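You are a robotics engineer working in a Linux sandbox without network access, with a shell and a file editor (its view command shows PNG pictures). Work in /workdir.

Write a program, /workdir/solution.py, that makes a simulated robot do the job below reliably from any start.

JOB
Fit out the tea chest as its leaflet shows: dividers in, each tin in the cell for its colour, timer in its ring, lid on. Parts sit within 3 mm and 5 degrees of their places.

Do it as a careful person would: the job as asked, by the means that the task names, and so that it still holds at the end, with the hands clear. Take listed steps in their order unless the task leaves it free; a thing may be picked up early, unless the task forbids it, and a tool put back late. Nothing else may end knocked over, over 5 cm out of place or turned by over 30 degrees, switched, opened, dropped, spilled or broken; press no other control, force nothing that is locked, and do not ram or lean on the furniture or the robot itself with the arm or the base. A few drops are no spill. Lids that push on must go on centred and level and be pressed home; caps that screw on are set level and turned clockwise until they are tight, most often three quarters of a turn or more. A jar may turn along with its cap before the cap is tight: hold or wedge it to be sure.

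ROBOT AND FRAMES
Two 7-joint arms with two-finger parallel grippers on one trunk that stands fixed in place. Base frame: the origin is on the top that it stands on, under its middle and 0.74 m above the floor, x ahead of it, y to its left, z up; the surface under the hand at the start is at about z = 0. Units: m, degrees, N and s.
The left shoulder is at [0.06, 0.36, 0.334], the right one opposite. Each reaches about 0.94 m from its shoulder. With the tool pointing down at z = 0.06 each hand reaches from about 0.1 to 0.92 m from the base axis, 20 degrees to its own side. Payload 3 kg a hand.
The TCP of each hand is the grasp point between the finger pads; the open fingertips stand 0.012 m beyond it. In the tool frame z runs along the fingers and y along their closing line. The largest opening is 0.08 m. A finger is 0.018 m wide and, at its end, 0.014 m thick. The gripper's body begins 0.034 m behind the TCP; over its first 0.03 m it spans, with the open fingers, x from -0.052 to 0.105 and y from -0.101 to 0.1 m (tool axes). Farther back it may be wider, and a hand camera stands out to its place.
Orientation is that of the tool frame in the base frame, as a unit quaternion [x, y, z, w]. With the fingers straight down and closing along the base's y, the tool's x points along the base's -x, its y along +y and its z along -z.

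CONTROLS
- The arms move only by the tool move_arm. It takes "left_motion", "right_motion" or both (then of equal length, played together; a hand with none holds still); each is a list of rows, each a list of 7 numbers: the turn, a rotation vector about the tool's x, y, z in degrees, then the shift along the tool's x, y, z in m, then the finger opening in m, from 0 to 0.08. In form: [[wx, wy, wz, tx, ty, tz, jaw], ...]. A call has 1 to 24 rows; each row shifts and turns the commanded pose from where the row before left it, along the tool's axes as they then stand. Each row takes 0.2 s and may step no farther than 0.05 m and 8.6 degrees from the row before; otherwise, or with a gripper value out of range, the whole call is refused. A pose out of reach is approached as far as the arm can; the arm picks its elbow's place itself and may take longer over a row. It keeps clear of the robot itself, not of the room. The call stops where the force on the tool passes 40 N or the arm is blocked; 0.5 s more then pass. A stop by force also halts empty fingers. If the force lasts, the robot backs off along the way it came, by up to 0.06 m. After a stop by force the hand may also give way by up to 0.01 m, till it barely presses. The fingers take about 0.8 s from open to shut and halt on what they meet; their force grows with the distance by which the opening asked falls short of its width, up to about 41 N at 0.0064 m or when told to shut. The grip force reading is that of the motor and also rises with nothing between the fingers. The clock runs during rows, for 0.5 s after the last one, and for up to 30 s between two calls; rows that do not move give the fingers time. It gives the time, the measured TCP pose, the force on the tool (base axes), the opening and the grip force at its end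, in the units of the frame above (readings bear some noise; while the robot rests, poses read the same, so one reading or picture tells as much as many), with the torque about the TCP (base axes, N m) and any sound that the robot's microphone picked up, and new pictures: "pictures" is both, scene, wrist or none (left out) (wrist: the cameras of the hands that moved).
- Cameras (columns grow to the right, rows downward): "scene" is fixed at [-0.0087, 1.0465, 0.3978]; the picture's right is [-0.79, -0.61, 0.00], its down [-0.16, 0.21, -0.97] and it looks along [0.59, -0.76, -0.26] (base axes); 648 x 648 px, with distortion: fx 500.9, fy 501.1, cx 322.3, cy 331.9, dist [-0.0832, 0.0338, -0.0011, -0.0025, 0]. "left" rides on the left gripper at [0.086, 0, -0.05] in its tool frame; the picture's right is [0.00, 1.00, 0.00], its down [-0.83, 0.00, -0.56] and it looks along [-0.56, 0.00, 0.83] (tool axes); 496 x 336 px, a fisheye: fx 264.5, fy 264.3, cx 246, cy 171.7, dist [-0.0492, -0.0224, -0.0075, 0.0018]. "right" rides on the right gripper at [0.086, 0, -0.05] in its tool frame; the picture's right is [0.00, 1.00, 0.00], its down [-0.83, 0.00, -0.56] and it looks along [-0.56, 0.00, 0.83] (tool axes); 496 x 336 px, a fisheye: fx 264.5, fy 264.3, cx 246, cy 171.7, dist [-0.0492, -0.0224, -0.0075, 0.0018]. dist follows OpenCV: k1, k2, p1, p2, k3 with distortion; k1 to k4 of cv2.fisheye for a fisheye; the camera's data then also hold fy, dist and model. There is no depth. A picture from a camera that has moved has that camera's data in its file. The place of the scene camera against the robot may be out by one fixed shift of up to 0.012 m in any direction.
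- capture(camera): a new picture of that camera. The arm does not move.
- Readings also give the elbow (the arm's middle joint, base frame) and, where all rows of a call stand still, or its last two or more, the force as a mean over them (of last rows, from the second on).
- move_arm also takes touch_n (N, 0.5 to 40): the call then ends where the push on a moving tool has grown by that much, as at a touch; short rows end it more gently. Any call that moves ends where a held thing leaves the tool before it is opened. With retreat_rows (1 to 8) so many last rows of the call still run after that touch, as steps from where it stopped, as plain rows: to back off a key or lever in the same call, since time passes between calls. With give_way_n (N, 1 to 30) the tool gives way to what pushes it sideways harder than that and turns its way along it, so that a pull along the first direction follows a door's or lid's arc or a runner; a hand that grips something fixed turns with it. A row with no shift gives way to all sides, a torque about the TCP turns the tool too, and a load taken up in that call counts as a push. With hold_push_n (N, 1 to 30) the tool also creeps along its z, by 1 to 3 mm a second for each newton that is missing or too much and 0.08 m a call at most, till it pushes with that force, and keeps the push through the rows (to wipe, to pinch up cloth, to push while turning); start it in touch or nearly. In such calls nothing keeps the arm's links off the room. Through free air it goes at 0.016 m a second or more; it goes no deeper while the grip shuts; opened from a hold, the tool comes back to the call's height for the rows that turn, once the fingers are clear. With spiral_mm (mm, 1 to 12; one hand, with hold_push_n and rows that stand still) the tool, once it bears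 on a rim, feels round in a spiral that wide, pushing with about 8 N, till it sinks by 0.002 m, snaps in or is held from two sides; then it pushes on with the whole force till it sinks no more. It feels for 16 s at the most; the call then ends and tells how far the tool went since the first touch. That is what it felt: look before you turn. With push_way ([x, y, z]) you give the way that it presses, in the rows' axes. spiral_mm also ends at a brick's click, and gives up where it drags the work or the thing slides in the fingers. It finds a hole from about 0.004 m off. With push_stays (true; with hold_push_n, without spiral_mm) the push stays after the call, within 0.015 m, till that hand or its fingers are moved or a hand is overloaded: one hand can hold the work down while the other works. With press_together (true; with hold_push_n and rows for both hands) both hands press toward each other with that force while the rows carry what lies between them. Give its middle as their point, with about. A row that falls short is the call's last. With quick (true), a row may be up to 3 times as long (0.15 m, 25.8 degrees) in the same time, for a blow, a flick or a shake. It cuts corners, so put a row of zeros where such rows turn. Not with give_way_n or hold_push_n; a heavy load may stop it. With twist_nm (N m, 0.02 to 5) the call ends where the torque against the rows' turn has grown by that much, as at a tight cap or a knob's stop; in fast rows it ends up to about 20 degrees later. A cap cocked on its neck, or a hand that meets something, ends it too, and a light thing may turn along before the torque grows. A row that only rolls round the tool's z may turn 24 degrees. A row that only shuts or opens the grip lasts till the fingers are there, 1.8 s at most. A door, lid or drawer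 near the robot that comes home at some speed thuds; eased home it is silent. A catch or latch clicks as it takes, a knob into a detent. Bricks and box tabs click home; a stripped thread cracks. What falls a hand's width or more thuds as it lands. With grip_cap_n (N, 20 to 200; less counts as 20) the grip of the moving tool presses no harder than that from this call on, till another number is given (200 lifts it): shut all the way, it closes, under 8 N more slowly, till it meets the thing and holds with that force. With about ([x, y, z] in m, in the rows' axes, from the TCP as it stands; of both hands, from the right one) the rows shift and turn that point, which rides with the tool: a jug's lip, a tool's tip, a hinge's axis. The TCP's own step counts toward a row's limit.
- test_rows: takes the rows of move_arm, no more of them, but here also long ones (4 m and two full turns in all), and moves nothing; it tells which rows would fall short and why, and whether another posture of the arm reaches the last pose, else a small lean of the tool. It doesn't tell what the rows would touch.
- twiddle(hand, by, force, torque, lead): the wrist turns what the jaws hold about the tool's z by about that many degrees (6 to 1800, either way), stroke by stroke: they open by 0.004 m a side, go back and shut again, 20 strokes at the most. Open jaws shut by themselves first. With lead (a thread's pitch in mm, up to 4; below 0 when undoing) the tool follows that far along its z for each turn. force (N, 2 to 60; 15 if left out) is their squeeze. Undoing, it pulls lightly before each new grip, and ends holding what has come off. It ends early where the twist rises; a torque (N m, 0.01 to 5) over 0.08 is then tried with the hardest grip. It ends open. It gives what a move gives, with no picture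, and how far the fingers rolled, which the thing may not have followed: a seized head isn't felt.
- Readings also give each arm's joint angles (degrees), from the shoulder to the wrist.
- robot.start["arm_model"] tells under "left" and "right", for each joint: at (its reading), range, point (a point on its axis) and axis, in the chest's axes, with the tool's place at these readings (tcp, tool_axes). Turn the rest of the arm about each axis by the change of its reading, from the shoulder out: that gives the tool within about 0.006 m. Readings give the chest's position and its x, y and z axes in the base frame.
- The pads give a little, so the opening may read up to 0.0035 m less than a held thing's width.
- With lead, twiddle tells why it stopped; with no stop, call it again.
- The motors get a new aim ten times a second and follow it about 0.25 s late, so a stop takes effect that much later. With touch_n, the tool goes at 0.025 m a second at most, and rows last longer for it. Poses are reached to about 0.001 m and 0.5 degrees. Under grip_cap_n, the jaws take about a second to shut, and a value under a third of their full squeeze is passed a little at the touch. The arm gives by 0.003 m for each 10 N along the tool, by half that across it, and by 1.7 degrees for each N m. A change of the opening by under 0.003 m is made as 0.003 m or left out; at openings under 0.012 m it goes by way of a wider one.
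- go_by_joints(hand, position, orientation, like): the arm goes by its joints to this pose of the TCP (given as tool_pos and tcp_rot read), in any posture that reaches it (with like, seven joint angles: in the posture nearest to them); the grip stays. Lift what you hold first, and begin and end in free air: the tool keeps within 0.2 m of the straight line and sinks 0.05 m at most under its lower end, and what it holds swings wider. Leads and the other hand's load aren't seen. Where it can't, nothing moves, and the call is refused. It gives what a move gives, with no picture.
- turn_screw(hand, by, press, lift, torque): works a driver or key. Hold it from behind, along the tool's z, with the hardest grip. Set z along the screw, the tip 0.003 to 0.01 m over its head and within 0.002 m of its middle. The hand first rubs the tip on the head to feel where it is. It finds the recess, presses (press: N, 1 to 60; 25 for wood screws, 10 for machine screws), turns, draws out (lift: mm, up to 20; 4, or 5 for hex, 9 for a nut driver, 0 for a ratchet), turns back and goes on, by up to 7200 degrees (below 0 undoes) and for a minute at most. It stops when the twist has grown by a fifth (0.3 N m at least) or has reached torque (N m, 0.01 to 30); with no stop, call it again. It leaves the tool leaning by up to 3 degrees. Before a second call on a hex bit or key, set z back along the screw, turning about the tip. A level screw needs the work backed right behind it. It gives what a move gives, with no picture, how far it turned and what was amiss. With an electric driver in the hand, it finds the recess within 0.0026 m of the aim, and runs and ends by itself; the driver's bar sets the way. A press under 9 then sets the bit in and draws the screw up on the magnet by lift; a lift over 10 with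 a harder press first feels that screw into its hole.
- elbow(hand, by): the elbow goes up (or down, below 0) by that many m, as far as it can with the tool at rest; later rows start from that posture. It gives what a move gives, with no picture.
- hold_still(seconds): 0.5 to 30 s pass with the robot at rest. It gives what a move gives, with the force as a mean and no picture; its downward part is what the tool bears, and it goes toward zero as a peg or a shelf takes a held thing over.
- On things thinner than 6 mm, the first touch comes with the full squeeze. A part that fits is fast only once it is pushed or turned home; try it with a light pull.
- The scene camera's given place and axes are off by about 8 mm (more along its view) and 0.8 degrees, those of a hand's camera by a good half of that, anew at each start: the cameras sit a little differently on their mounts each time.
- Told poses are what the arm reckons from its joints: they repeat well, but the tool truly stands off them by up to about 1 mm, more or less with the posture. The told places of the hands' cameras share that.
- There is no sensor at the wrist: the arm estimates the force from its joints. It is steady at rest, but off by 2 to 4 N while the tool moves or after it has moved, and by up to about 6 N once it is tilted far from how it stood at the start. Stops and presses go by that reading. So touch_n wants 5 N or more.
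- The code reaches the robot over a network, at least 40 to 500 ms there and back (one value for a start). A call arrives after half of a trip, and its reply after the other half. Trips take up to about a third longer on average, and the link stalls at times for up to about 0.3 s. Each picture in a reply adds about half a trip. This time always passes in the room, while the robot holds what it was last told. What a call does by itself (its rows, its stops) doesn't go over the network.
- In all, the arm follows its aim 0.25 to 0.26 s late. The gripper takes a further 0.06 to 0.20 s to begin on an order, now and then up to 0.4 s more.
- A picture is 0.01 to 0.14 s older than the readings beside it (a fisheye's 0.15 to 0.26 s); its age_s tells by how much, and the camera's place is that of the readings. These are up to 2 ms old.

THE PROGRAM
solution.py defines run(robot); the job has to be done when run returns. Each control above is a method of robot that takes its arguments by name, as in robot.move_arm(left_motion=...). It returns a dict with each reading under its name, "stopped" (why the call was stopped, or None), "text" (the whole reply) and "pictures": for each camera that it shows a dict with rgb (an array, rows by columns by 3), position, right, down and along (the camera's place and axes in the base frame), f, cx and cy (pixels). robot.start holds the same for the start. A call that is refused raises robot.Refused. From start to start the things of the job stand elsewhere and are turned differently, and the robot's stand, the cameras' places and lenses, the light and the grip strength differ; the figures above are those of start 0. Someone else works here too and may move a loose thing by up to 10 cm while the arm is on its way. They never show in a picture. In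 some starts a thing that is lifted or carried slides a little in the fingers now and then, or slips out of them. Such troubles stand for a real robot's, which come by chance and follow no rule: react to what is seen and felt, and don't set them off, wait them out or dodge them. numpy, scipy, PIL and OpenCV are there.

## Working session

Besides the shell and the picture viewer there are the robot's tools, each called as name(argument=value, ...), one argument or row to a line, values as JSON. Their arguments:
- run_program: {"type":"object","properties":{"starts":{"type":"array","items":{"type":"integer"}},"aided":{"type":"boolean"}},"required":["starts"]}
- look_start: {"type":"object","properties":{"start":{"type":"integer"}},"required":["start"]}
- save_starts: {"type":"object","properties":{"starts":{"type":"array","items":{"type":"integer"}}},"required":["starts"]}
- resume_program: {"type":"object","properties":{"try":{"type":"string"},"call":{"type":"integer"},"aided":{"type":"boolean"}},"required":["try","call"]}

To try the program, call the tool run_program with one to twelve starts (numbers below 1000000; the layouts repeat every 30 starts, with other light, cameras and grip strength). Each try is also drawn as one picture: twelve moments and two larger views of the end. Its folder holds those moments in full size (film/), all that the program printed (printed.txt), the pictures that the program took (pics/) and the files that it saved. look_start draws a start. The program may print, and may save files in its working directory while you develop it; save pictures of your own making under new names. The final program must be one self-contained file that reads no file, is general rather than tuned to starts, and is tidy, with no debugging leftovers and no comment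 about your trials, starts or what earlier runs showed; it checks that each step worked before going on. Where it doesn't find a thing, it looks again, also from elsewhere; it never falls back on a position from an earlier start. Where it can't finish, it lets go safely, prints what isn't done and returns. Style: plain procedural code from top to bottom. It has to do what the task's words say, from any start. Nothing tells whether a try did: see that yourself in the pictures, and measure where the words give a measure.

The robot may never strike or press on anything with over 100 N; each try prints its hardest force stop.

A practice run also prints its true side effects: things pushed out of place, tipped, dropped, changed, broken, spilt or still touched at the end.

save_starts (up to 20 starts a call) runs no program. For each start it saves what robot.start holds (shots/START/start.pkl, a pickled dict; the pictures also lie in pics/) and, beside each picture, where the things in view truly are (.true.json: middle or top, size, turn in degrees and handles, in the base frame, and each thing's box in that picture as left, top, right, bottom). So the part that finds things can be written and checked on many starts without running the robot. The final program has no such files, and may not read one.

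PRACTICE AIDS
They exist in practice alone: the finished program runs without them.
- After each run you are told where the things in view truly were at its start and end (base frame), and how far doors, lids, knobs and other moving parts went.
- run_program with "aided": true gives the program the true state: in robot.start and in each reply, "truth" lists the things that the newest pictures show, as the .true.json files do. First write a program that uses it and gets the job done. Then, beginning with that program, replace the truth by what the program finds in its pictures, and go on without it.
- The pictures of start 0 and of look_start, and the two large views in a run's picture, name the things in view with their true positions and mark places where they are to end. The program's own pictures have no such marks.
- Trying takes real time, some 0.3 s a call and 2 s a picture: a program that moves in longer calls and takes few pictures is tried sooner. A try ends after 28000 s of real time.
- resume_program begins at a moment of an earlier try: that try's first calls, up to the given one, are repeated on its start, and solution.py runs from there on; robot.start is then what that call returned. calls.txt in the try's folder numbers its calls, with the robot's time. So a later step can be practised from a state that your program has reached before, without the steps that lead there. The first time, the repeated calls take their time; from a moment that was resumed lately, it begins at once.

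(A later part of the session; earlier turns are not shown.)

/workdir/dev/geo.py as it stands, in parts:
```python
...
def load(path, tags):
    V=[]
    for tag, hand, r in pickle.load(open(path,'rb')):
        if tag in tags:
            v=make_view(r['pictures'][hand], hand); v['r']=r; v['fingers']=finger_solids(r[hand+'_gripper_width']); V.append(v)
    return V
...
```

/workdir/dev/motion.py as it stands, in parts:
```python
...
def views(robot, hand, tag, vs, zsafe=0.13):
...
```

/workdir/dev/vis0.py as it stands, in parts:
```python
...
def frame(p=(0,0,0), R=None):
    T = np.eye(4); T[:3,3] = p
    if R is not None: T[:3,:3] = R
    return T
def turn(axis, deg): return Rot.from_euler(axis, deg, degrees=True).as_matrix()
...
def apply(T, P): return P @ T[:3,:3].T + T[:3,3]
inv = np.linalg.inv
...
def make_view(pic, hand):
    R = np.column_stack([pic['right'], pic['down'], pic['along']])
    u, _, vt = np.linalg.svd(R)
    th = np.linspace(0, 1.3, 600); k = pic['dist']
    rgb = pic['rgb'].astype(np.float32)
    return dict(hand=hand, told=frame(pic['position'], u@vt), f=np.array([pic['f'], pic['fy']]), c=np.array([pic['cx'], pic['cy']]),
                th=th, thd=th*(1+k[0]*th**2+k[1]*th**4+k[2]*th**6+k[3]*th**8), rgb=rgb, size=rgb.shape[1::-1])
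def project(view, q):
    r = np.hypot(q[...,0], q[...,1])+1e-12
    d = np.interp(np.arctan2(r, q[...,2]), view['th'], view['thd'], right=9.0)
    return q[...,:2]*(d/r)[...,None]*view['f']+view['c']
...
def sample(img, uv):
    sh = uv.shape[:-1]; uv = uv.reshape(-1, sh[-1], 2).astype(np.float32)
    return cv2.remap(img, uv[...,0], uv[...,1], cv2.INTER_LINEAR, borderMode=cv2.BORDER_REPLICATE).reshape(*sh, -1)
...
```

View /workdir/v/a.png

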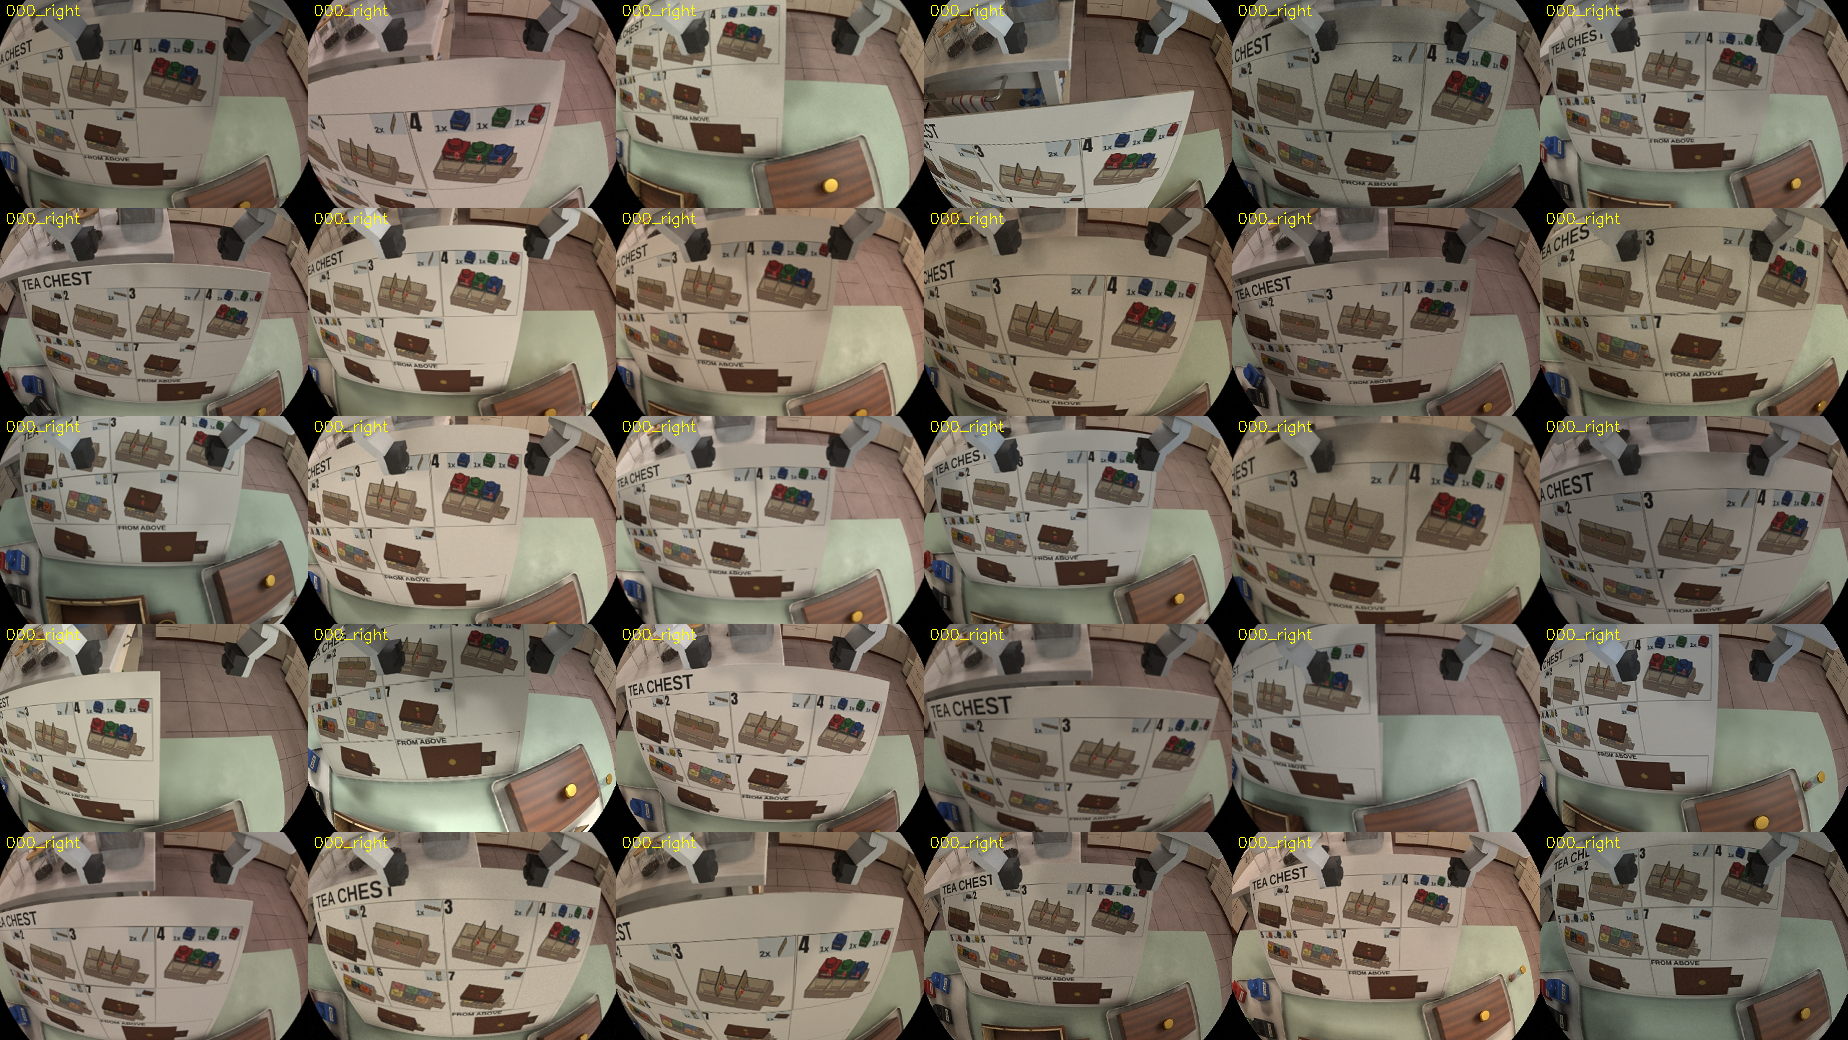

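```bash
cd /workdir; grep -m3 -i "short" runs/008_start25/printed.txt | cut -c1-400; tail -25 solution.py | cut -c1-220; python - <<'E'
import pickle
L=pickle.load(open('runs/007_start6/log.pkl','rb'))
t,h,r=L[0]; print(r.keys()); print(r['truth'][:2] if isinstance(r['truth'],list) else type(r['truth'])); print(r['taken'])
E
```

```text
    go(robot, 'left', [0.40, 0.45, 0.30], tool_rot(0))
    go(robot, 'right', [0.36, -0.1, 0.32], tool_rot(0))
    go(robot, 'right', [0.33, 0.0, 0.15], tool_rot(90, 15))
    p, R = pose('right'); cmd = p.copy(); rng = np.random.default_rng(0)
    steps = [[0,0,-0.005]]*4 + [[0,0,0.02],[0,0,-0.02]] + [[0.0003,0,0]]*4 + [[-0.0003,0,0]]*4 + [[0,0.0005,0]]*3 + [[0,-0.0005,0]]*3 + [[0,0,-0.02],[0,0,0.02],[0.03,0,0],[-0.03,0,0],[0,0.03,0],[0,-0.03,0],[0,0,-0.005],[
    for d in steps:
        cmd += d
        S['last'] = robot.move_arm(right_motion=[[0,0,0,*map(float, R.T@d),0.08]]+[[0,0,0,0,0,0,0.08]]*2)
        q, Q = pose('right'); print(np.round(np.array(d)*1000,1), 'dev', np.round((q-cmd)*1000,1), np.round(np.degrees(Rot.from_matrix(Q@R.T).as_rotvec()),2), S['last']['right_contact_force'])
    C = [(0.0,0),(0.03,15),(0.06,0),(0.06,20),(0.065,35),(0.075,25),(0.075,40),(0.08,55)]
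    def probe(hand, sign, dyaw):
        print(hand, sign, S['last'][hand+'_joint angles'], C)
        for k, (x, y, ly) in LAY.items():
            c = np.array([x, y, 0.049]); u = np.array([np.cos(np.radians(ly)), np.sin(np.radians(ly)), 0]); out = []
            for s, pitch in C:
                g = c + sign*s*u; R = tool_rot(ly+dyaw, pitch)
                r = robot.test_rows(**{hand+'_motion': long_rows(*pose(hand), [(g+[0,0,0.04]+sign*0.06*u, R), (g+[0,0,0.025], R), (g, R)], 0.02)})
                out.append(short(r))
            print('  ', k, ' '.join('%-7s'%o for o in out))
    go(robot, 'right', [0.30, -0.1, 0.16], tool_rot(102, 30)); probe('right', -1, 180)
    go(robot, 'right', [0.40, -0.3, 0.25], tool_rot(0, 0))
    go(robot, 'right', [0.32, -0.6, 0.16], tool_rot(-78, 30)); probe('right', 1, 0)
    go(robot, 'right', [0.40, -0.65, 0.3], tool_rot(0, 0))
    go(robot, 'left', [0.35, 0.1, 0.25], tool_rot(-130, 0))
    go(robot, 'left', [0.30, -0.1, 0.16], tool_rot(-258, 30)); probe('left', -1, 180)
dict_keys(['stopped', 'text', 'time', 'left_tool_pos', 'left_tcp_rot', 'left_contact_force', 'left_mean force', 'left_torque', 'left_gripper_width', 'left_gripper_force', 'left_joint angles', 'left_elbow', 'right_tool_pos', 'right_tcp_rot', 'right_contact_force', 'right_mean force', 'right_torque', 'right_gripper_width', 'right_gripper_force', 'right_joint angles', 'right_elbow', "right joints allow a turn about the tool's z of", 'chest position', 'chest axes', 'truth', 'pictures', 'taken'])
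[{'name': 'tea chest', 'centre': [0.295, 0.05, 0.031], 'size': [0.242, 0.135, 0.062], 'yaw': -90.0, 'tilt': 0, 'foot_top_z': [0.0, 0.062]}, {'name': 'long divider', 'centre': [0.216, -0.304, 0.029], 'size': [0.182, 0.004, 0.05], 'yaw': -79.0, 'tilt': 0, 'foot_top_z': [0.004, 0.054]}]
```

```bash
cd /workdir; python - <<'E'
import sys,pickle; sys.path.insert(0,'dev')
from vis0 import *
from layouts import L
import json
# rectify the leaflet onto its assumed board plane
ims=[]
for s in (12,19,24):
    d=pickle.load(open(f'shots/{s}/start.pkl','rb')); v=make_view(d['pictures']['right'],'right')
    c,a=L[s]['tea chest leaflet'][0]
    T=frame([c[0],c[1],0],turn('z',a))@frame([0,-0.0945,0.002],turn('x',55))
    X,Y=np.meshgrid(np.arange(-0.24,0.24,0.001),np.arange(0.34,-0.03,-0.001))
    uv=project(v,apply(inv(v['told'])@T,np.stack([X,Y,0*X],-1)))
    im=np.clip(sample(v['rgb'],uv)*1.2,0,255).astype(np.uint8)[...,::-1].copy()
    cv2.rectangle(im,(30,340),(450,20),(255,0,255),1)
    ims.append(im)
cv2.imwrite('v/a.png',cv2.resize(np.hstack(ims),None,fx=1.3,fy=1.3))
E
```

```text
(no output)
```

View /workdir/v/a.png

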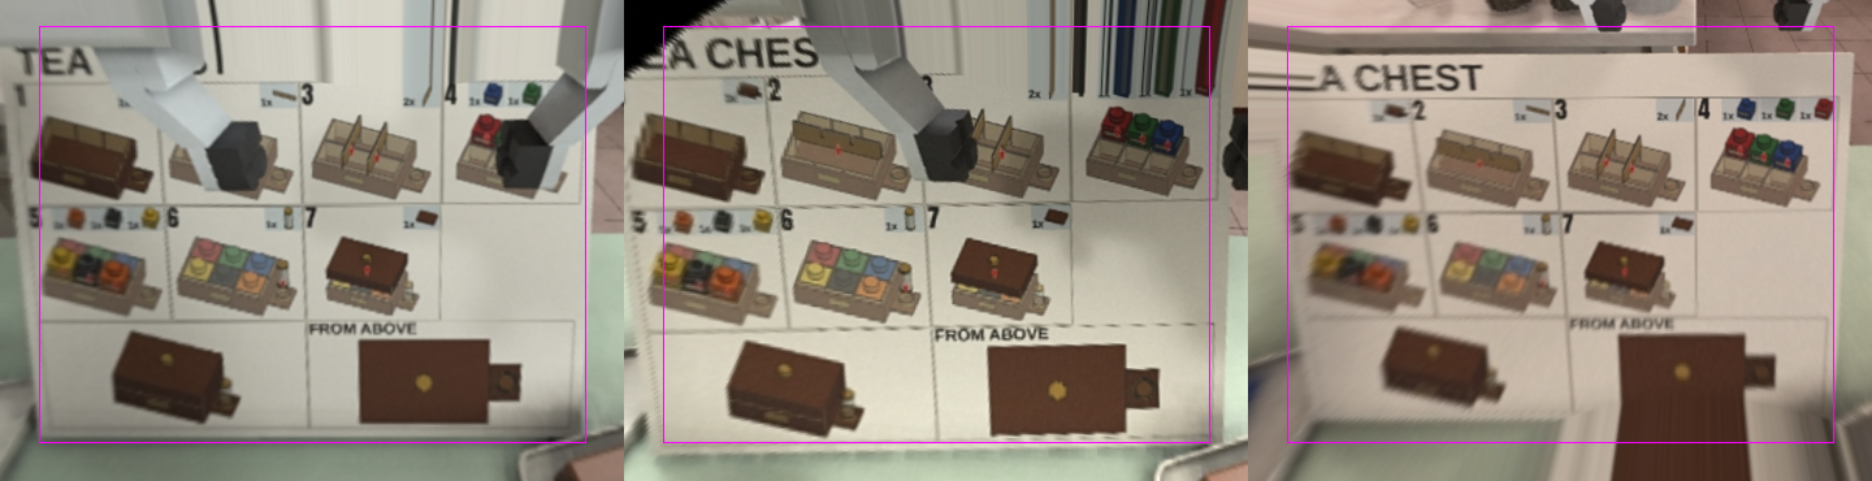

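```bash
cd /workdir; grep -n -A14 "def long_rows" solution.py | cut -c1-200; grep -n -A6 "def short" solution.py | cut -c1-200; grep -rh "would fall short" runs/*/printed.txt | head -5 | cut -c1-500
```

```text
57:def long_rows(p0, R0, poses, jaw):
58-    rows = []
59-    for p, R in poses:
60-        rows.append([*map(float, np.degrees(Rot.from_matrix(R0.T@R).as_rotvec())), *map(float, R0.T@(p-p0)), jaw])
61-        p0, R0 = p, R
62-    return rows
63-def short(r):
64-    t = r['text']
65-    if 'short by' not in t: return 'ok'
66-    w = 'B' if 'body' in t else 'A' if 'other arm' in t else 'J'
67-    return w + t.split('short by ')[1].split(' m')[0][1:] + ('*' if 'no clear' not in t else '')
68-def run(robot):
69-    S['last'] = robot.start
70-    p, R = pose('right')
71-    go(robot, 'right', [p[0], p[1], 0.35], R)
63:def short(r):
64-    t = r['text']
65-    if 'short by' not in t: return 'ok'
66-    w = 'B' if 'body' in t else 'A' if 'other arm' in t else 'J'
67-    return w + t.split('short by ')[1].split(' m')[0][1:] + ('*' if 'no clear' not in t else '')
68-def run(robot):
69-    S['last'] = robot.start
dict_keys(['stopped', 'text', 'right hand would fall short', 'truth', 'pictures'])
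R 0 0 right hand would fall short: row 1, 2 (row 1: the arm would meet the robot's body; short by 0.14 m and 10.0 degrees; no clear posture reaches the last pose from here)
R 0 20 right hand would fall short: row 1, 2 (row 1: joint 2, 4 at its end (1 is at the shoulder); short by 0.117 m and 0.0 degrees; no clear posture reaches the last pose from here)
R 0 35 right hand would fall short: row 1, 2 (row 1: the arm would meet the robot's body; short by 0.101 m and 5.0 degrees; no clear posture reaches the last pose from here)
R 0 50 right hand would fall short: row 1, 2 (row 1: the arm would meet the robot's body; short by 0.071 m and 8.0 degrees; no clear posture reaches the last pose from here)
```

```bash
mkdir -p /workdir/src; cd /workdir/src
cat > a_head.py <<'E'
"""Fit out the tea chest as its leaflet shows: dividers, tins, timer, lid.

Each thing is modelled as a few convex solids. The hand cameras find it by its
colours and then fit the model's edges to the pictures. A part is fitted again
in the hand, together with the chest, just before it is set in.

Poses are 4 x 4 matrices in metres; the models' measures are in millimetres.
"""
import itertools

import cv2
import numpy as np
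from numpy.linalg import inv, norm
from scipy.spatial import ConvexHull
from scipy.spatial.transform import Rotation

MM = 0.001
HANDS = ('left', 'right')
OTHER = {'left': 'right', 'right': 'left'}
SIDE = {'left': 1, 'right': -1}

# The leaflet's steps in their order: each part and its seat (x, y, z) in the
# chest's frame, where x runs toward the ring and y toward the back.
STEPS = {
    'long divider': (0, 0, 8),
    'first short divider': (-30.1, 0, 8),
    'second short divider': (30.1, 0, 8),
    'red tin': (-60.2, 30.1, 8),
    'green tin': (0, 30.1, 8),
    'blue tin': (60.2, 30.1, 8),
    'yellow tin': (-60.2, -30.1, 8),
    'black tin': (0, -30.1, 8),
    'orange tin': (60.2, -30.1, 8),
    'timer': (124.1, 0, 8),
    'lid': (0, 0, 52),
}
TINS = [name for name in STEPS if name.endswith('tin')]

COLOURS = {
    'ground': (140, 145, 125), 'paper': (170, 165, 150), 'dark': (70, 42, 30),
    'light': (150, 118, 72), 'band': (48, 32, 25), 'brass': (165, 125, 40),
    'glass': (130, 135, 125), 'label': (175, 165, 135), 'red': (140, 30, 35),
    'green': (40, 110, 45), 'blue': (30, 60, 135), 'yellow': (175, 145, 20),
    'black': (32, 32, 32), 'orange': (185, 78, 20),
}


# ---------------------------------------------------------------- geometry

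def frame(position=(0, 0, 0), yaw=0.0, pitch=0.0, roll=0.0):
    pose = np.eye(4)
    pose[:3, :3] = Rotation.from_euler('ZYX', [yaw, pitch, roll], degrees=True).as_matrix()
    pose[:3, 3] = position
    return pose


def twist(six):
    """The pose for a shift and a rotation vector."""
    pose = np.eye(4)
    pose[:3, :3] = Rotation.from_rotvec(six[3:]).as_matrix()
    pose[:3, 3] = six[:3]
    return pose


def untwist(pose):
    return np.concatenate([pose[:3, 3], Rotation.from_matrix(pose[:3, :3]).as_rotvec()])


def apply(pose, points):
    return points @ pose[:3, :3].T + pose[:3, 3]


def shifted(pose, x=0.0, y=0.0, z=0.0):
    moved = pose.copy()
    moved[:3, 3] += (x, y, z)
    return moved


def apart(one, other):
    """The distance (m) and the angle (degrees) between two poses."""
    six = untwist(inv(one) @ other)
    return norm(six[:3]), np.degrees(norm(six[3:]))


def heading(pose):
    return np.degrees(np.arctan2(pose[1, 0], pose[0, 0]))


def spread(shift_mm, turn_degrees):
    """Standard deviations for the six parts of a twist."""
    return np.concatenate([np.broadcast_to(shift_mm, 3) * MM, np.radians(np.broadcast_to(turn_degrees, 3))])
E
cat > b_shapes.py <<'E'
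# ------------------------------------------------------------------ models

def solid(corners_mm, material):
    """A convex solid. Edges of the material 'unsure' are never measured."""
    corners = np.array(corners_mm, float) * MM
    hull = ConvexHull(corners)
    planes, face = np.unique(np.round(hull.equations, 6) + 0.0, axis=0, return_inverse=True)
    face = face.ravel()
    edges = np.array([(*np.delete(triangle, k), face[i], face[j])
                      for i, triangle in enumerate(hull.simplices)
                      for k, j in enumerate(hull.neighbors[i]) if i < j and face[i] != face[j]])
    wire = np.vstack([np.linspace(corners[a], corners[b], 2 + int(norm(corners[a] - corners[b]) / 0.005))
                      for a, b in edges[:, :2]])
    _, distinct = np.unique(np.round(wire / 0.003), axis=0, return_index=True)
    middle = (corners.min(0) + corners.max(0)) / 2
    return {'corners': corners, 'planes': planes, 'edges': edges, 'wire': wire[distinct], 'material': material,
            'middle': middle, 'radius': norm(corners - middle, axis=1).max()}


def box(xs, ys, zs):
    return list(itertools.product(xs, ys, zs))


def lathe(profile, sides=24):
    """Corners of a round body from its (radius, height) pairs."""
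    grown = 2 / (1 + np.cos(np.pi / sides))
    return [(grown * radius * np.cos(angle), grown * radius * np.sin(angle), z)
            for radius, z in profile for angle in np.arange(sides) * 2 * np.pi / sides]


def chest_model():
    solids = [solid(box((-97.4, 97.4), (-67.4, 67.4), (0, 8.3)), 'dark'),
              solid(box((97.4, 145), (-30, 30), (0, 8)), 'dark'),
              solid(box((-22, 22), (-67.9, -67.4), (15, 45)), 'unsure')]
    liner = ((0, 8.3), (2.85, 8.3), (2.85, 60), (1.85, 62), (0.5, 62), (0, 61))
    for side in (-1, 1):
        solids.append(solid(box((-97.4, 97.4), (side * 61.2, side * 67.4), (0.1, 52)), 'dark'))
        solids.append(solid(box((side * 91.25, side * 97.4), (-61.2, 61.2), (0.1, 52)), 'dark'))
        for span in ((-90.2, -32.7), (-27.5, 27.5), (32.7, 90.2)):
            solids.append(solid([(x, side * (58.35 + out), z) for x in span for out, z in liner], 'light'))
        for span in ((-60.2, -2.6), (2.6, 60.2)):
            solids.append(solid([(side * (88.4 + out), y, z) for y in span for out, z in liner], 'light'))
    ring = ((15, 8), (17, 8), (17, 20.6), (16.2, 21.4), (15.8, 21.4), (15, 20.6))
    for angles in np.radians([(start, start + 18) for start in range(0, 360, 18)]):
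        solids.append(solid([(124.1 + r * np.cos(a), r * np.sin(a), z) for a in angles for r, z in ring], 'brass'))
    return solids


def divider_model(pieces, clips):
    """From its pieces (x span, z span); the tray's clips hide its foot at two places."""
    solids = []
    for span, (low, high) in pieces:
        solids.append(solid(box(span, (-2, 2), (low, min(high, 46.7))), 'light'))
        if high > 46.7:
            solids.append(solid(box(span, (-2, 2), (46.7, high)), 'band'))
    return solids + [solid(box((x - 9, x + 9), (-2.2, 2.2), (0, 16)), 'unsure') for x in (-clips, clips)]


def tin_model(colour):
    bulges = [np.array(way) / norm(way) * 3.5 + 22.5 for way in box((0, 1), (0, 1), (0, 1))[1:-1]]
    body = [np.multiply(signs, bulge + (1, 1, 0)) + (0, 0, 26)
            for signs in box((-1, 1), (-1, 1), (-1, 1)) for bulge in bulges]
    solids = [solid(body, colour), solid(lathe([(17, 55.5), (17, 72), (16, 73)]), colour),
              solid(lathe([(17, 52), (17, 55.5)]), 'unsure')]
    for face in ((-27.1, -27), (27, 27.1)):
        solids += [solid(box((-20, 20), face, (21, 35)), 'label'), solid(box(face, (-20, 20), (21, 35)), 'label')]
    return solids


def lid_model():
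    return [solid(box((-97.3, 97.3), (-67.3, 67.3), (0, 37)), 'dark'),
            solid(lathe([(14, 54), (14, 58), (12, 60)]), 'brass'),
            solid(lathe([(14, 37), (14, 54)]), 'unsure')]


def timer_model():
    return [solid(lathe([(13, 64), (13, 69), (12, 70)]), 'brass'),
            solid(lathe([(13, 0), (13, 5), (12, 6)]), 'brass'),
            solid(lathe([(11.5, 6), (11.5, 64)]), 'glass')]


def hand_model(opening):
    """The fingers come first, then the body, the camera and the wrist."""
    solids = []
    for side in (-1, 1):
        tip, knuckle = side * (opening / MM / 2 + np.array([(0, 14.5), (0, 28)]))
        solids.append(solid(box((-9.5, 9.5), tip, (-11, 12.5)), 'unsure'))
        solids.append(solid(box((-10, 10), tip, (-10,)) + box((-12, 12), knuckle, (-38,)), 'unsure'))
    return solids + HAND_BODY


HAND_BODY = [solid(box((-32, 32), (-102, 102), (-105, -35)), 'unsure'),
             solid(box((-53, -30), (-45, 45), (-85, -42)), 'unsure'),
             solid(box((30, 106), (-25, 25), (-85, -34)), 'unsure'),
             solid(lathe([(50, -100), (60, -200), (60, -290)], 12), 'unsure')]
LONG_PIECES = [((-91, 91), (0, 25)), ((-91, -32.7), (25, 50)), ((-27.5, 27.5), (25, 50)), ((32.7, 91), (25, 50))]
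SHORT_PIECES = [((-60.8, 60.8), (25, 50)), ((-60.8, -2.6), (0, 25)), ((2.6, 60.8), (0, 25))]
MODELS = {
    'chest': chest_model(),
    'long divider': divider_model(LONG_PIECES, 55),
    'first short divider': divider_model(SHORT_PIECES, 36),
    'second short divider': divider_model(SHORT_PIECES, 36),
    **{name: tin_model(name.split()[0]) for name in TINS},
    'timer': timer_model(),
    'lid': lid_model(),
    'leaflet': [solid([(x, y, z) for x in (-210, 210) for y, z in ((-96, 0), (97, 0), (97, 265), (90, 265))], 'paper')],
}
E
cd ..; python - <<'E'
import pickle
s,p=pickle.load(open('/tmp/chest.pkl','rb')); print({k:round(v*1000,2) for k,v in p.items()})
E
```

```text
{'ox': np.float64(97.44), 'oy': np.float64(67.56), 'wz': np.float64(53.08), 'fz': np.float64(8.86), 'lox': np.float64(91.11), 'loy': np.float64(61.05), 'lix': np.float64(88.45), 'liy': np.float64(58.34), 'lz': 62.0, 'sx': np.float64(30.09), 'sw': np.float64(2.69), 'co': np.float64(1.15), 'coz': 2.0, 'ci': np.float64(1.42), 'ciz': 1.0, 'lx': np.float64(144.98), 'ly': np.float64(30.11), 'ldz': np.float64(8.93), 'rx': np.float64(124.08), 'ro': np.float64(16.66), 'ri': np.float64(15.18), 'rz': np.float64(22.28), 'z0': np.float64(1.62), 'bias': np.float64(0.07), 'df': np.float64(-1.19)}
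```

```bash
cd /workdir/src
cat > c_fit.py <<'E'
# ---------------------------------------------------------------- pictures

def tool_pose(job, hand):
    reading = job['reading']
    pose = frame(reading[hand + '_tool_pos'])
    pose[:3, :3] = Rotation.from_quat(reading[hand + '_tcp_rot']).as_matrix()
    return pose


def where(job, name, view=None):
    """A thing's pose in the base frame; it may ride on a hand or on the chest."""
    thing = job['things'][name]
    if thing['on'] in HANDS:
        return (view['tools'][thing['on']] if view else tool_pose(job, thing['on'])) @ thing['pose']
    return where(job, 'chest') @ thing['pose'] if thing['on'] == 'chest' else thing['pose']


def note(job, name, pose, on=None):
    """Keep a thing's base-frame pose, relative to what it rides on."""
    carrier = np.eye(4) if on is None else where(job, on) if on == 'chest' else tool_pose(job, on)
    job['things'][name] = {'pose': inv(carrier) @ pose, 'on': on}


def photograph(job, hand):
    """A picture from a hand at rest, with all that is needed to measure in it."""
    picture = job['robot'].capture(camera=hand)['pictures'][hand]
    u, _, vt = np.linalg.svd(np.column_stack([picture['right'], picture['down'], picture['along']]))
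    told = frame(picture['position'])
    told[:3, :3] = u @ vt
    angles = np.linspace(0, 1.3, 600)
    radii = angles * np.polyval([*picture['dist'][::-1], 1], angles ** 2)
    return {'hand': hand, 'told': told, 'sway': np.eye(4), 'rgb': picture['rgb'].astype(np.float32),
            'focal': np.array([picture['f'], picture['fy']]), 'centre': np.array([picture['cx'], picture['cy']]),
            'angles': angles, 'radii': radii, 'tools': {each: tool_pose(job, each) for each in HANDS},
            'hands': {each: hand_model(job['reading'][each + '_gripper_width']) for each in HANDS}}


def camera_pose(job, view):
    return view['told'] @ job['mount'][view['hand']] @ view['sway']


def project(view, points):
    """Pixels for points in the camera's frame."""
    across = np.hypot(points[..., 0], points[..., 1]) + 1e-12
    radius = np.interp(np.arctan2(across, points[..., 2]), view['angles'], view['radii'], right=9.0)
    return points[..., :2] * (radius / across)[..., None] * view['focal'] + view['centre']


def rays(view, pixels):
    offset = (pixels - view['centre']) / view['focal']
    radius = norm(offset, axis=-1, keepdims=True) + 1e-12
    angle = np.interp(radius, view['radii'], view['angles'])
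    return np.concatenate([offset * np.sin(angle) / radius, np.cos(angle)], -1)


def in_picture(view, pixels, margin=5):
    size = np.array(view['rgb'].shape[1::-1])
    return (np.all((pixels > margin) & (pixels < size - 1 - margin), -1)
            & (norm((pixels - view['centre']) / view['focal'], axis=-1) < 0.9))


def sample(image, pixels):
    grid = pixels.reshape(len(pixels), -1, 2).astype(np.float32)
    values = cv2.remap(image, grid[..., 0], grid[..., 1], cv2.INTER_LINEAR, borderMode=cv2.BORDER_REPLICATE)
    return values.reshape(*pixels.shape[:-1], *image.shape[2:])


def scene(job, view, without=None):
    """The hands and the known things, each as (pose in the camera's frame, solids)."""
    to_camera = inv(camera_pose(job, view))
    return ([(to_camera @ view['tools'][hand], view['hands'][hand]) for hand in HANDS]
            + [(to_camera @ where(job, name, view), MODELS[name]) for name in job['things'] if name != without])


def cast(bodies, directions):
    """For each ray from the camera the number of the first solid that it meets, or -1."""
    nearest, met = np.full(len(directions), np.inf), np.full(len(directions), -1)
    number = -1
    for pose, solids in bodies:
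        eye, ways = inv(pose)[:3, 3], directions @ pose[:3, :3]
        for part in solids:
            number += 1
            toward = part['middle'] - eye
            along = ways @ toward
            close = np.flatnonzero((toward @ toward - along ** 2 < part['radius'] ** 2) & (along > -part['radius']))
            if len(close):
                slope = ways[close] @ part['planes'][:, :3].T
                reach = -(part['planes'] @ [*eye, 1]) / np.where(np.abs(slope) < 1e-12, 1e-12, slope)
                enter = np.where(slope < 0, reach, -np.inf).max(1)
                leave = np.where(slope >= 0, reach, np.inf).min(1)
                hit = (enter < leave) & (enter > 0) & (enter < nearest[close])
                nearest[close[hit]], met[close[hit]] = enter[hit], number
    return met


# ------------------------------------------------------------ fitting edges

def rim_points(view, pose, solids):
    """Points every three pixels along the solids' silhouettes: place, outward way, tangent, solid's number."""
    eye, found = inv(pose)[:3, 3], [np.empty((0, 10))]
    for number, part in enumerate(solids):
        facing = part['planes'] @ [*eye, 1] > 0
        edges = part['edges'][facing[part['edges'][:, 2]] != facing[part['edges'][:, 3]]]
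        if len(edges):
            starts, ends = part['corners'][edges[:, 0]], part['corners'][edges[:, 1]]
            outward = np.cross(starts - eye, ends - eye)
            lengths = norm(outward, axis=1) / norm(starts - eye, axis=1) / norm(ends - eye, axis=1) * view['focal'][0]
            stations = np.arange(1.5, lengths.sum() - 1e-6, 3.0)
            k = np.searchsorted(np.cumsum(lengths), stations)
            points = ends[k] + (starts - ends)[k] * ((np.cumsum(lengths)[k] - stations) / lengths[k])[:, None]
            outward = outward[k] * np.sign(np.sum(outward[k] * (points - part['middle']), 1))[:, None]
            found.append(np.column_stack([points, outward, (ends - starts)[k], np.full(len(k), number)]))
    found = np.vstack(found)
    return found[:, :3], found[:, 3:6], found[:, 6:9], found[:, 9]


def outline(job, view, name):
    """The points of a thing's edges that this view shows between two different materials."""
    pose = inv(camera_pose(job, view)) @ where(job, name, view)
    points, outward, tangents, owners = rim_points(view, pose, MODELS[name])
    pixels = project(view, apply(pose, points))
    along, out = (project(view, apply(pose, points + 1e-4 * way / (norm(way, axis=1, keepdims=True) + 1e-15))) - pixels
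                  for way in (tangents, outward))
    along /= norm(along, axis=1, keepdims=True) + 1e-12
    normals = along[:, ::-1] * (1, -1)
    normals *= np.sign(np.sum(normals * out, 1))[:, None]
    shown = np.flatnonzero(in_picture(view, pixels))
    probes = np.stack([(pixels + a * normals + b * along)[shown]
                       for size, b in ((0.4, 0), (2.2, 0), (1, 2), (1, -2)) for a in (-size, size)], 1)
    bodies = [(pose, MODELS[name])] + scene(job, view, without=name)
    met = cast(bodies, rays(view, probes).reshape(-1, 3)).reshape(-1, 8)
    materials = np.array([part['material'] for _, solids in bodies for part in solids] + ['ground'])[met]
    clean = ((met[:, 0] == owners[shown]) & (materials[:, 0] != materials[:, 1]) & np.all(materials != 'unsure', 1)
             & np.all(materials[:, 0::2] == materials[:, :1], 1) & np.all(materials[:, 1::2] == materials[:, 1:2], 1))
    colours = np.log(np.array([[COLOURS[each] for each in pair] for pair in materials[clean, :2]]).reshape(-1, 2, 3) + 12.0)
    contrast = colours[:, 1] - colours[:, 0]
    contrast -= 0.7 * contrast.mean(1, keepdims=True)
    keep = shown[clean]
    return {'pose': pose, 'points': points[keep], 'pixels': pixels[keep], 'normals': normals[keep],
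            'contrast': contrast / norm(contrast, axis=1, keepdims=True)}


def measure(view, edge, reach):
    """How far along its normal each edge point lies from the edge in the picture, and how strong that is."""
    normals, rows = edge['normals'], np.arange(len(edge['normals']))
    stations = np.arange(-reach - 3, reach + 3.01, 0.5)
    line = edge['pixels'][:, None] + stations[:, None] * normals[:, None]
    profile = sum(sample(view['rgb'], line + k * (normals[:, ::-1] * (1, -1))[:, None]) for k in (-1, 0, 1)) / 3
    level = np.einsum('nrc,nc->nr', np.log(profile + 12), edge['contrast'])
    rise, stations = (level[:, 4:] - level[:, :-4])[:, 4:-4], stations[6:-6]
    best = np.argmax(rise * np.exp(-0.5 * (stations / (0.9 * reach)) ** 2), 1)
    # Blur acts on linear light, so the edge's middle is found there.
    window = (profile[rows[:, None], best[:, None] + np.arange(13)] / 255) ** 2.2
    level = np.einsum('nrc,nc->nr', window, window[:, 9:12].mean(1) - window[:, 1:4].mean(1))
    slope = level[:, 2:] - level[:, :-2]
    peak = np.argmax(slope[:, 2:-2], 1) + 2
    weight = np.maximum(slope - 0.45 * slope[rows, peak][:, None], 0) * (np.abs(np.arange(11) - peak[:, None]) <= 4)
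    return stations[best] + 0.5 * (weight @ (np.arange(11) - 5)) / (weight.sum(1) + 1e-12), rise[rows, best]


def fit(job, views, freedom, reaches=(5, 3, 2), calibrate=False):
    """Move the things named in freedom, each within its spread, till their edges lie on those in the views.

    Returns for each the number of its edge points in view and the share of them that the pictures bear out.
    """
    things = job['things']
    slots = [(things[name], 'pose', things[name]['pose'], loose) for name, loose in freedom.items()]
    slots += [(view, 'sway', np.eye(4), spread(0.15, 0.015) if view['hand'] == views[0]['hand'] else spread(1, 0.15))
              for view in views]
    if calibrate:
        slots.append((job['mount'], views[0]['hand'], np.eye(4), spread(4, 0.6)))
    stiffness = np.concatenate([slot[3] for slot in slots]) ** -2.0
    for reach in reaches:
        blocks, offsets, owners = [np.empty((0, 6 * len(slots)))], [[]], [[]]
        for (v, view), (t, name) in itertools.product(enumerate(views), enumerate(freedom)):
            edge = outline(job, view, name)
            if len(edge['points']):
                offset, strength = measure(view, edge, reach)
                seen = apply(edge['pose'], edge['points'])
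                gradient = np.column_stack([np.sum((project(view, seen + 1e-5 * axis) - edge['pixels']) * edge['normals'], 1)
                                            for axis in np.eye(3)]) / 1e-5
                own = gradient @ edge['pose'][:3, :3]
                block = np.zeros((len(seen), len(slots), 6))
                block[:, t] = np.hstack([own, np.cross(edge['points'], own)])
                block[:, len(freedom) + v] = -np.hstack([gradient, np.cross(seen, gradient)])
                if calibrate:
                    block[:, -1] = block[:, len(freedom) + v]
                blocks.append(block.reshape(len(seen), -1))
                offsets.append(np.where(strength > 0.1, offset, 1e3))
                owners.append(np.full(len(seen), t))
        jacobian, offsets, owners = np.vstack(blocks), np.concatenate(offsets), np.concatenate(owners)
        strayed = np.concatenate([untwist(inv(expected) @ holder[key]) for holder, key, expected, _ in slots])
        step = np.zeros(len(strayed))
        for width in np.geomspace(reach, max(0.5, reach / 6), 8):
            weighted = jacobian.T / (1 + ((offsets - jacobian @ step) / width) ** 2) ** 2
            step = np.linalg.solve(weighted @ jacobian + np.diag(stiffness), weighted @ offsets - stiffness * strayed)
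        for (holder, key, _, _), six in zip(slots, step.reshape(-1, 6)):
            holder[key] = holder[key] @ twist(six)
    borne_out = np.abs(offsets - jacobian @ step) < 0.8
    return {name: (np.sum(owners == t), np.sum(borne_out[owners == t]) / max(1, np.sum(owners == t)))
            for t, name in enumerate(freedom)}
E
cat > e_arms.py <<'E'
# -------------------------------------------------------------------- arms

FINGERS_DOWN = np.diag([-1.0, 1.0, -1.0, 1.0])
CAMERA_IN_TOOL = frame((0.086, 0, -0.05), 0, -34.2)


def hand_frame(position, yaw, pitch=0.0):
    """Fingers down; with a pitch the wrist leans toward the yaw and the camera, on the other side, rises."""
    return frame(position, yaw, pitch) @ FINGERS_DOWN


def viewpoint(target, distance, yaw, pitch):
    """The tool's pose that has the target in the middle of its picture."""
    return hand_frame(target, yaw, pitch) @ CAMERA_IN_TOOL @ frame((0, 0, -distance)) @ inv(CAMERA_IN_TOOL)


def shoulder(job, hand):
    return np.array(job['robot'].start['arm_model'][hand]['point'][0][:2])


def wrist_middle(job, hand, pose):
    """The yaw at which the last joint is in the middle of its range."""
    x, y = apply(pose, np.array([0, 0, -0.2]))[:2] - shoulder(job, hand)
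    return np.degrees(np.arctan2(y, x)) - 45 * SIDE[hand]


def hand_angles(job, hand, pose):
    """Yaw, pitch and roll, with the yaw counted the way that the wrist can turn."""
    yaw, pitch, roll = Rotation.from_matrix((pose @ FINGERS_DOWN)[:3, :3]).as_euler('ZYX', degrees=True)
    middle = wrist_middle(job, hand, pose)
    return np.array([(yaw - middle + 180) % 360 - 180 + middle, pitch, roll])


def divide(job, hand, path, step, turn):
    """The path's poses with others between, at most a step and a turn apart."""
    poses = [path[0]]
    for start, end in zip(path, path[1:]):
        first, last = hand_angles(job, hand, start), hand_angles(job, hand, end)
        count = int(max(norm(end[:3, 3] - start[:3, 3]) / step, norm(last - first) / turn)) + 1
        poses += [frame(start[:3, 3] + share * (end[:3, 3] - start[:3, 3]), *(first + share * (last - first))) @ FINGERS_DOWN
                  for share in np.arange(1, count + 1) / count]
    return poses


def rows_through(poses, jaw):
    steps = [untwist(inv(start) @ end) for start, end in zip(poses, poses[1:])]
    return [[*np.degrees(six[3:]).tolist(), *six[:3].tolist(), float(jaw)] for six in steps]


def reachable(job, hand, path):
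    poses = divide(job, hand, [job['aim'][hand], *path], 1.0, 50)
    answer = job['robot'].test_rows(**{hand + '_motion': rows_through(poses, job['jaw'][hand])[:24]})
    return 'fall short' not in answer['text']


def move(job, hand, path, step=0.04, **options):
    """Take the tool through the poses and let it come to rest. Tells whether it got there."""
    poses = divide(job, hand, [job['aim'][hand], *path], step, 7.5)
    rows = rows_through(poses + poses[-1:] * 2, job['jaw'][hand])
    for first in range(0, len(rows), 24):
        job['reading'] = job['robot'].move_arm(**{hand + '_motion': rows[first:first + 24]}, **options)
        distance, angle = apart(poses[min(first + 24, len(poses) - 1)], tool_pose(job, hand))
        if job['reading']['stopped'] or distance > 0.006 or angle > 3:
            job['aim'][hand] = tool_pose(job, hand)
            return False
    job['aim'][hand] = poses[-1]
    return True


def set_jaw(job, hand, opening):
    """Drive the fingers and give the opening at which they came to rest."""
    job['jaw'][hand] = opening
    job['reading'] = job['robot'].move_arm(**{hand + '_motion': [[0, 0, 0, 0, 0, 0, float(opening)]] * 3})
    return job['reading'][hand + '_gripper_width']


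def gap(pose, solids, bodies, most=0.03):
    """The least distance between these solids and the bodies, each (pose, solids); below 0 where they overlap."""
    middles, radii = np.array([part['middle'] for part in solids]), np.array([part['radius'] for part in solids])
    for other_pose, others in bodies:
        into_other = inv(other_pose) @ pose
        offsets = apply(into_other, middles)[:, None] - [other['middle'] for other in others]
        near = norm(offsets, axis=2) - radii[:, None] - [other['radius'] for other in others] < most
        for i, j in zip(*np.nonzero(near)):
            for across, first, second in ((into_other, solids[i], others[j]), (inv(into_other), others[j], solids[i])):
                heights = apply(across, first['wire']) @ second['planes'][:, :3].T + second['planes'][:, 3]
                most = min(most, heights.max(1).min())
    return most


def obstacles(job, hand, without=()):
    bodies = [(where(job, name), BULK[name]) for name, thing in job['things'].items()
              if thing['on'] != hand and name not in without]
    return bodies + [(tool_pose(job, OTHER[hand]), hand_model(0.08))]
E
cat >> b_shapes.py <<'E'
# Coarser shapes, for keeping clear of things.
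BULK = {
    **{name: [solid(np.vstack([part['corners'] for part in solids]) / MM, 'unsure')] for name, solids in MODELS.items()},
    **{name: [solid(box((-27, 27), (-27, 27), (0, 52)), 'unsure'), solid(lathe([(17, 52), (17, 73)], 16), 'unsure')]
       for name in TINS},
    'lid': [MODELS['lid'][0], solid(lathe([(14, 37), (14, 60)], 16), 'unsure')],
    'chest': [solid(box(xs, ys, (0, top)), 'unsure') for xs, ys, top in (
        ((-97.4, 97.4), (-67.4, 67.4), 8), ((97.4, 145), (-30, 30), 8), ((107, 141), (-17, 17), 21.4),
        ((-97.4, -88.4), (-67.4, 67.4), 62), ((88.4, 97.4), (-67.4, 67.4), 62),
        ((-97.4, 97.4), (-67.4, -58.4), 62), ((-97.4, 97.4), (58.4, 67.4), 62))],
}
E
```

```text
(no output)
```

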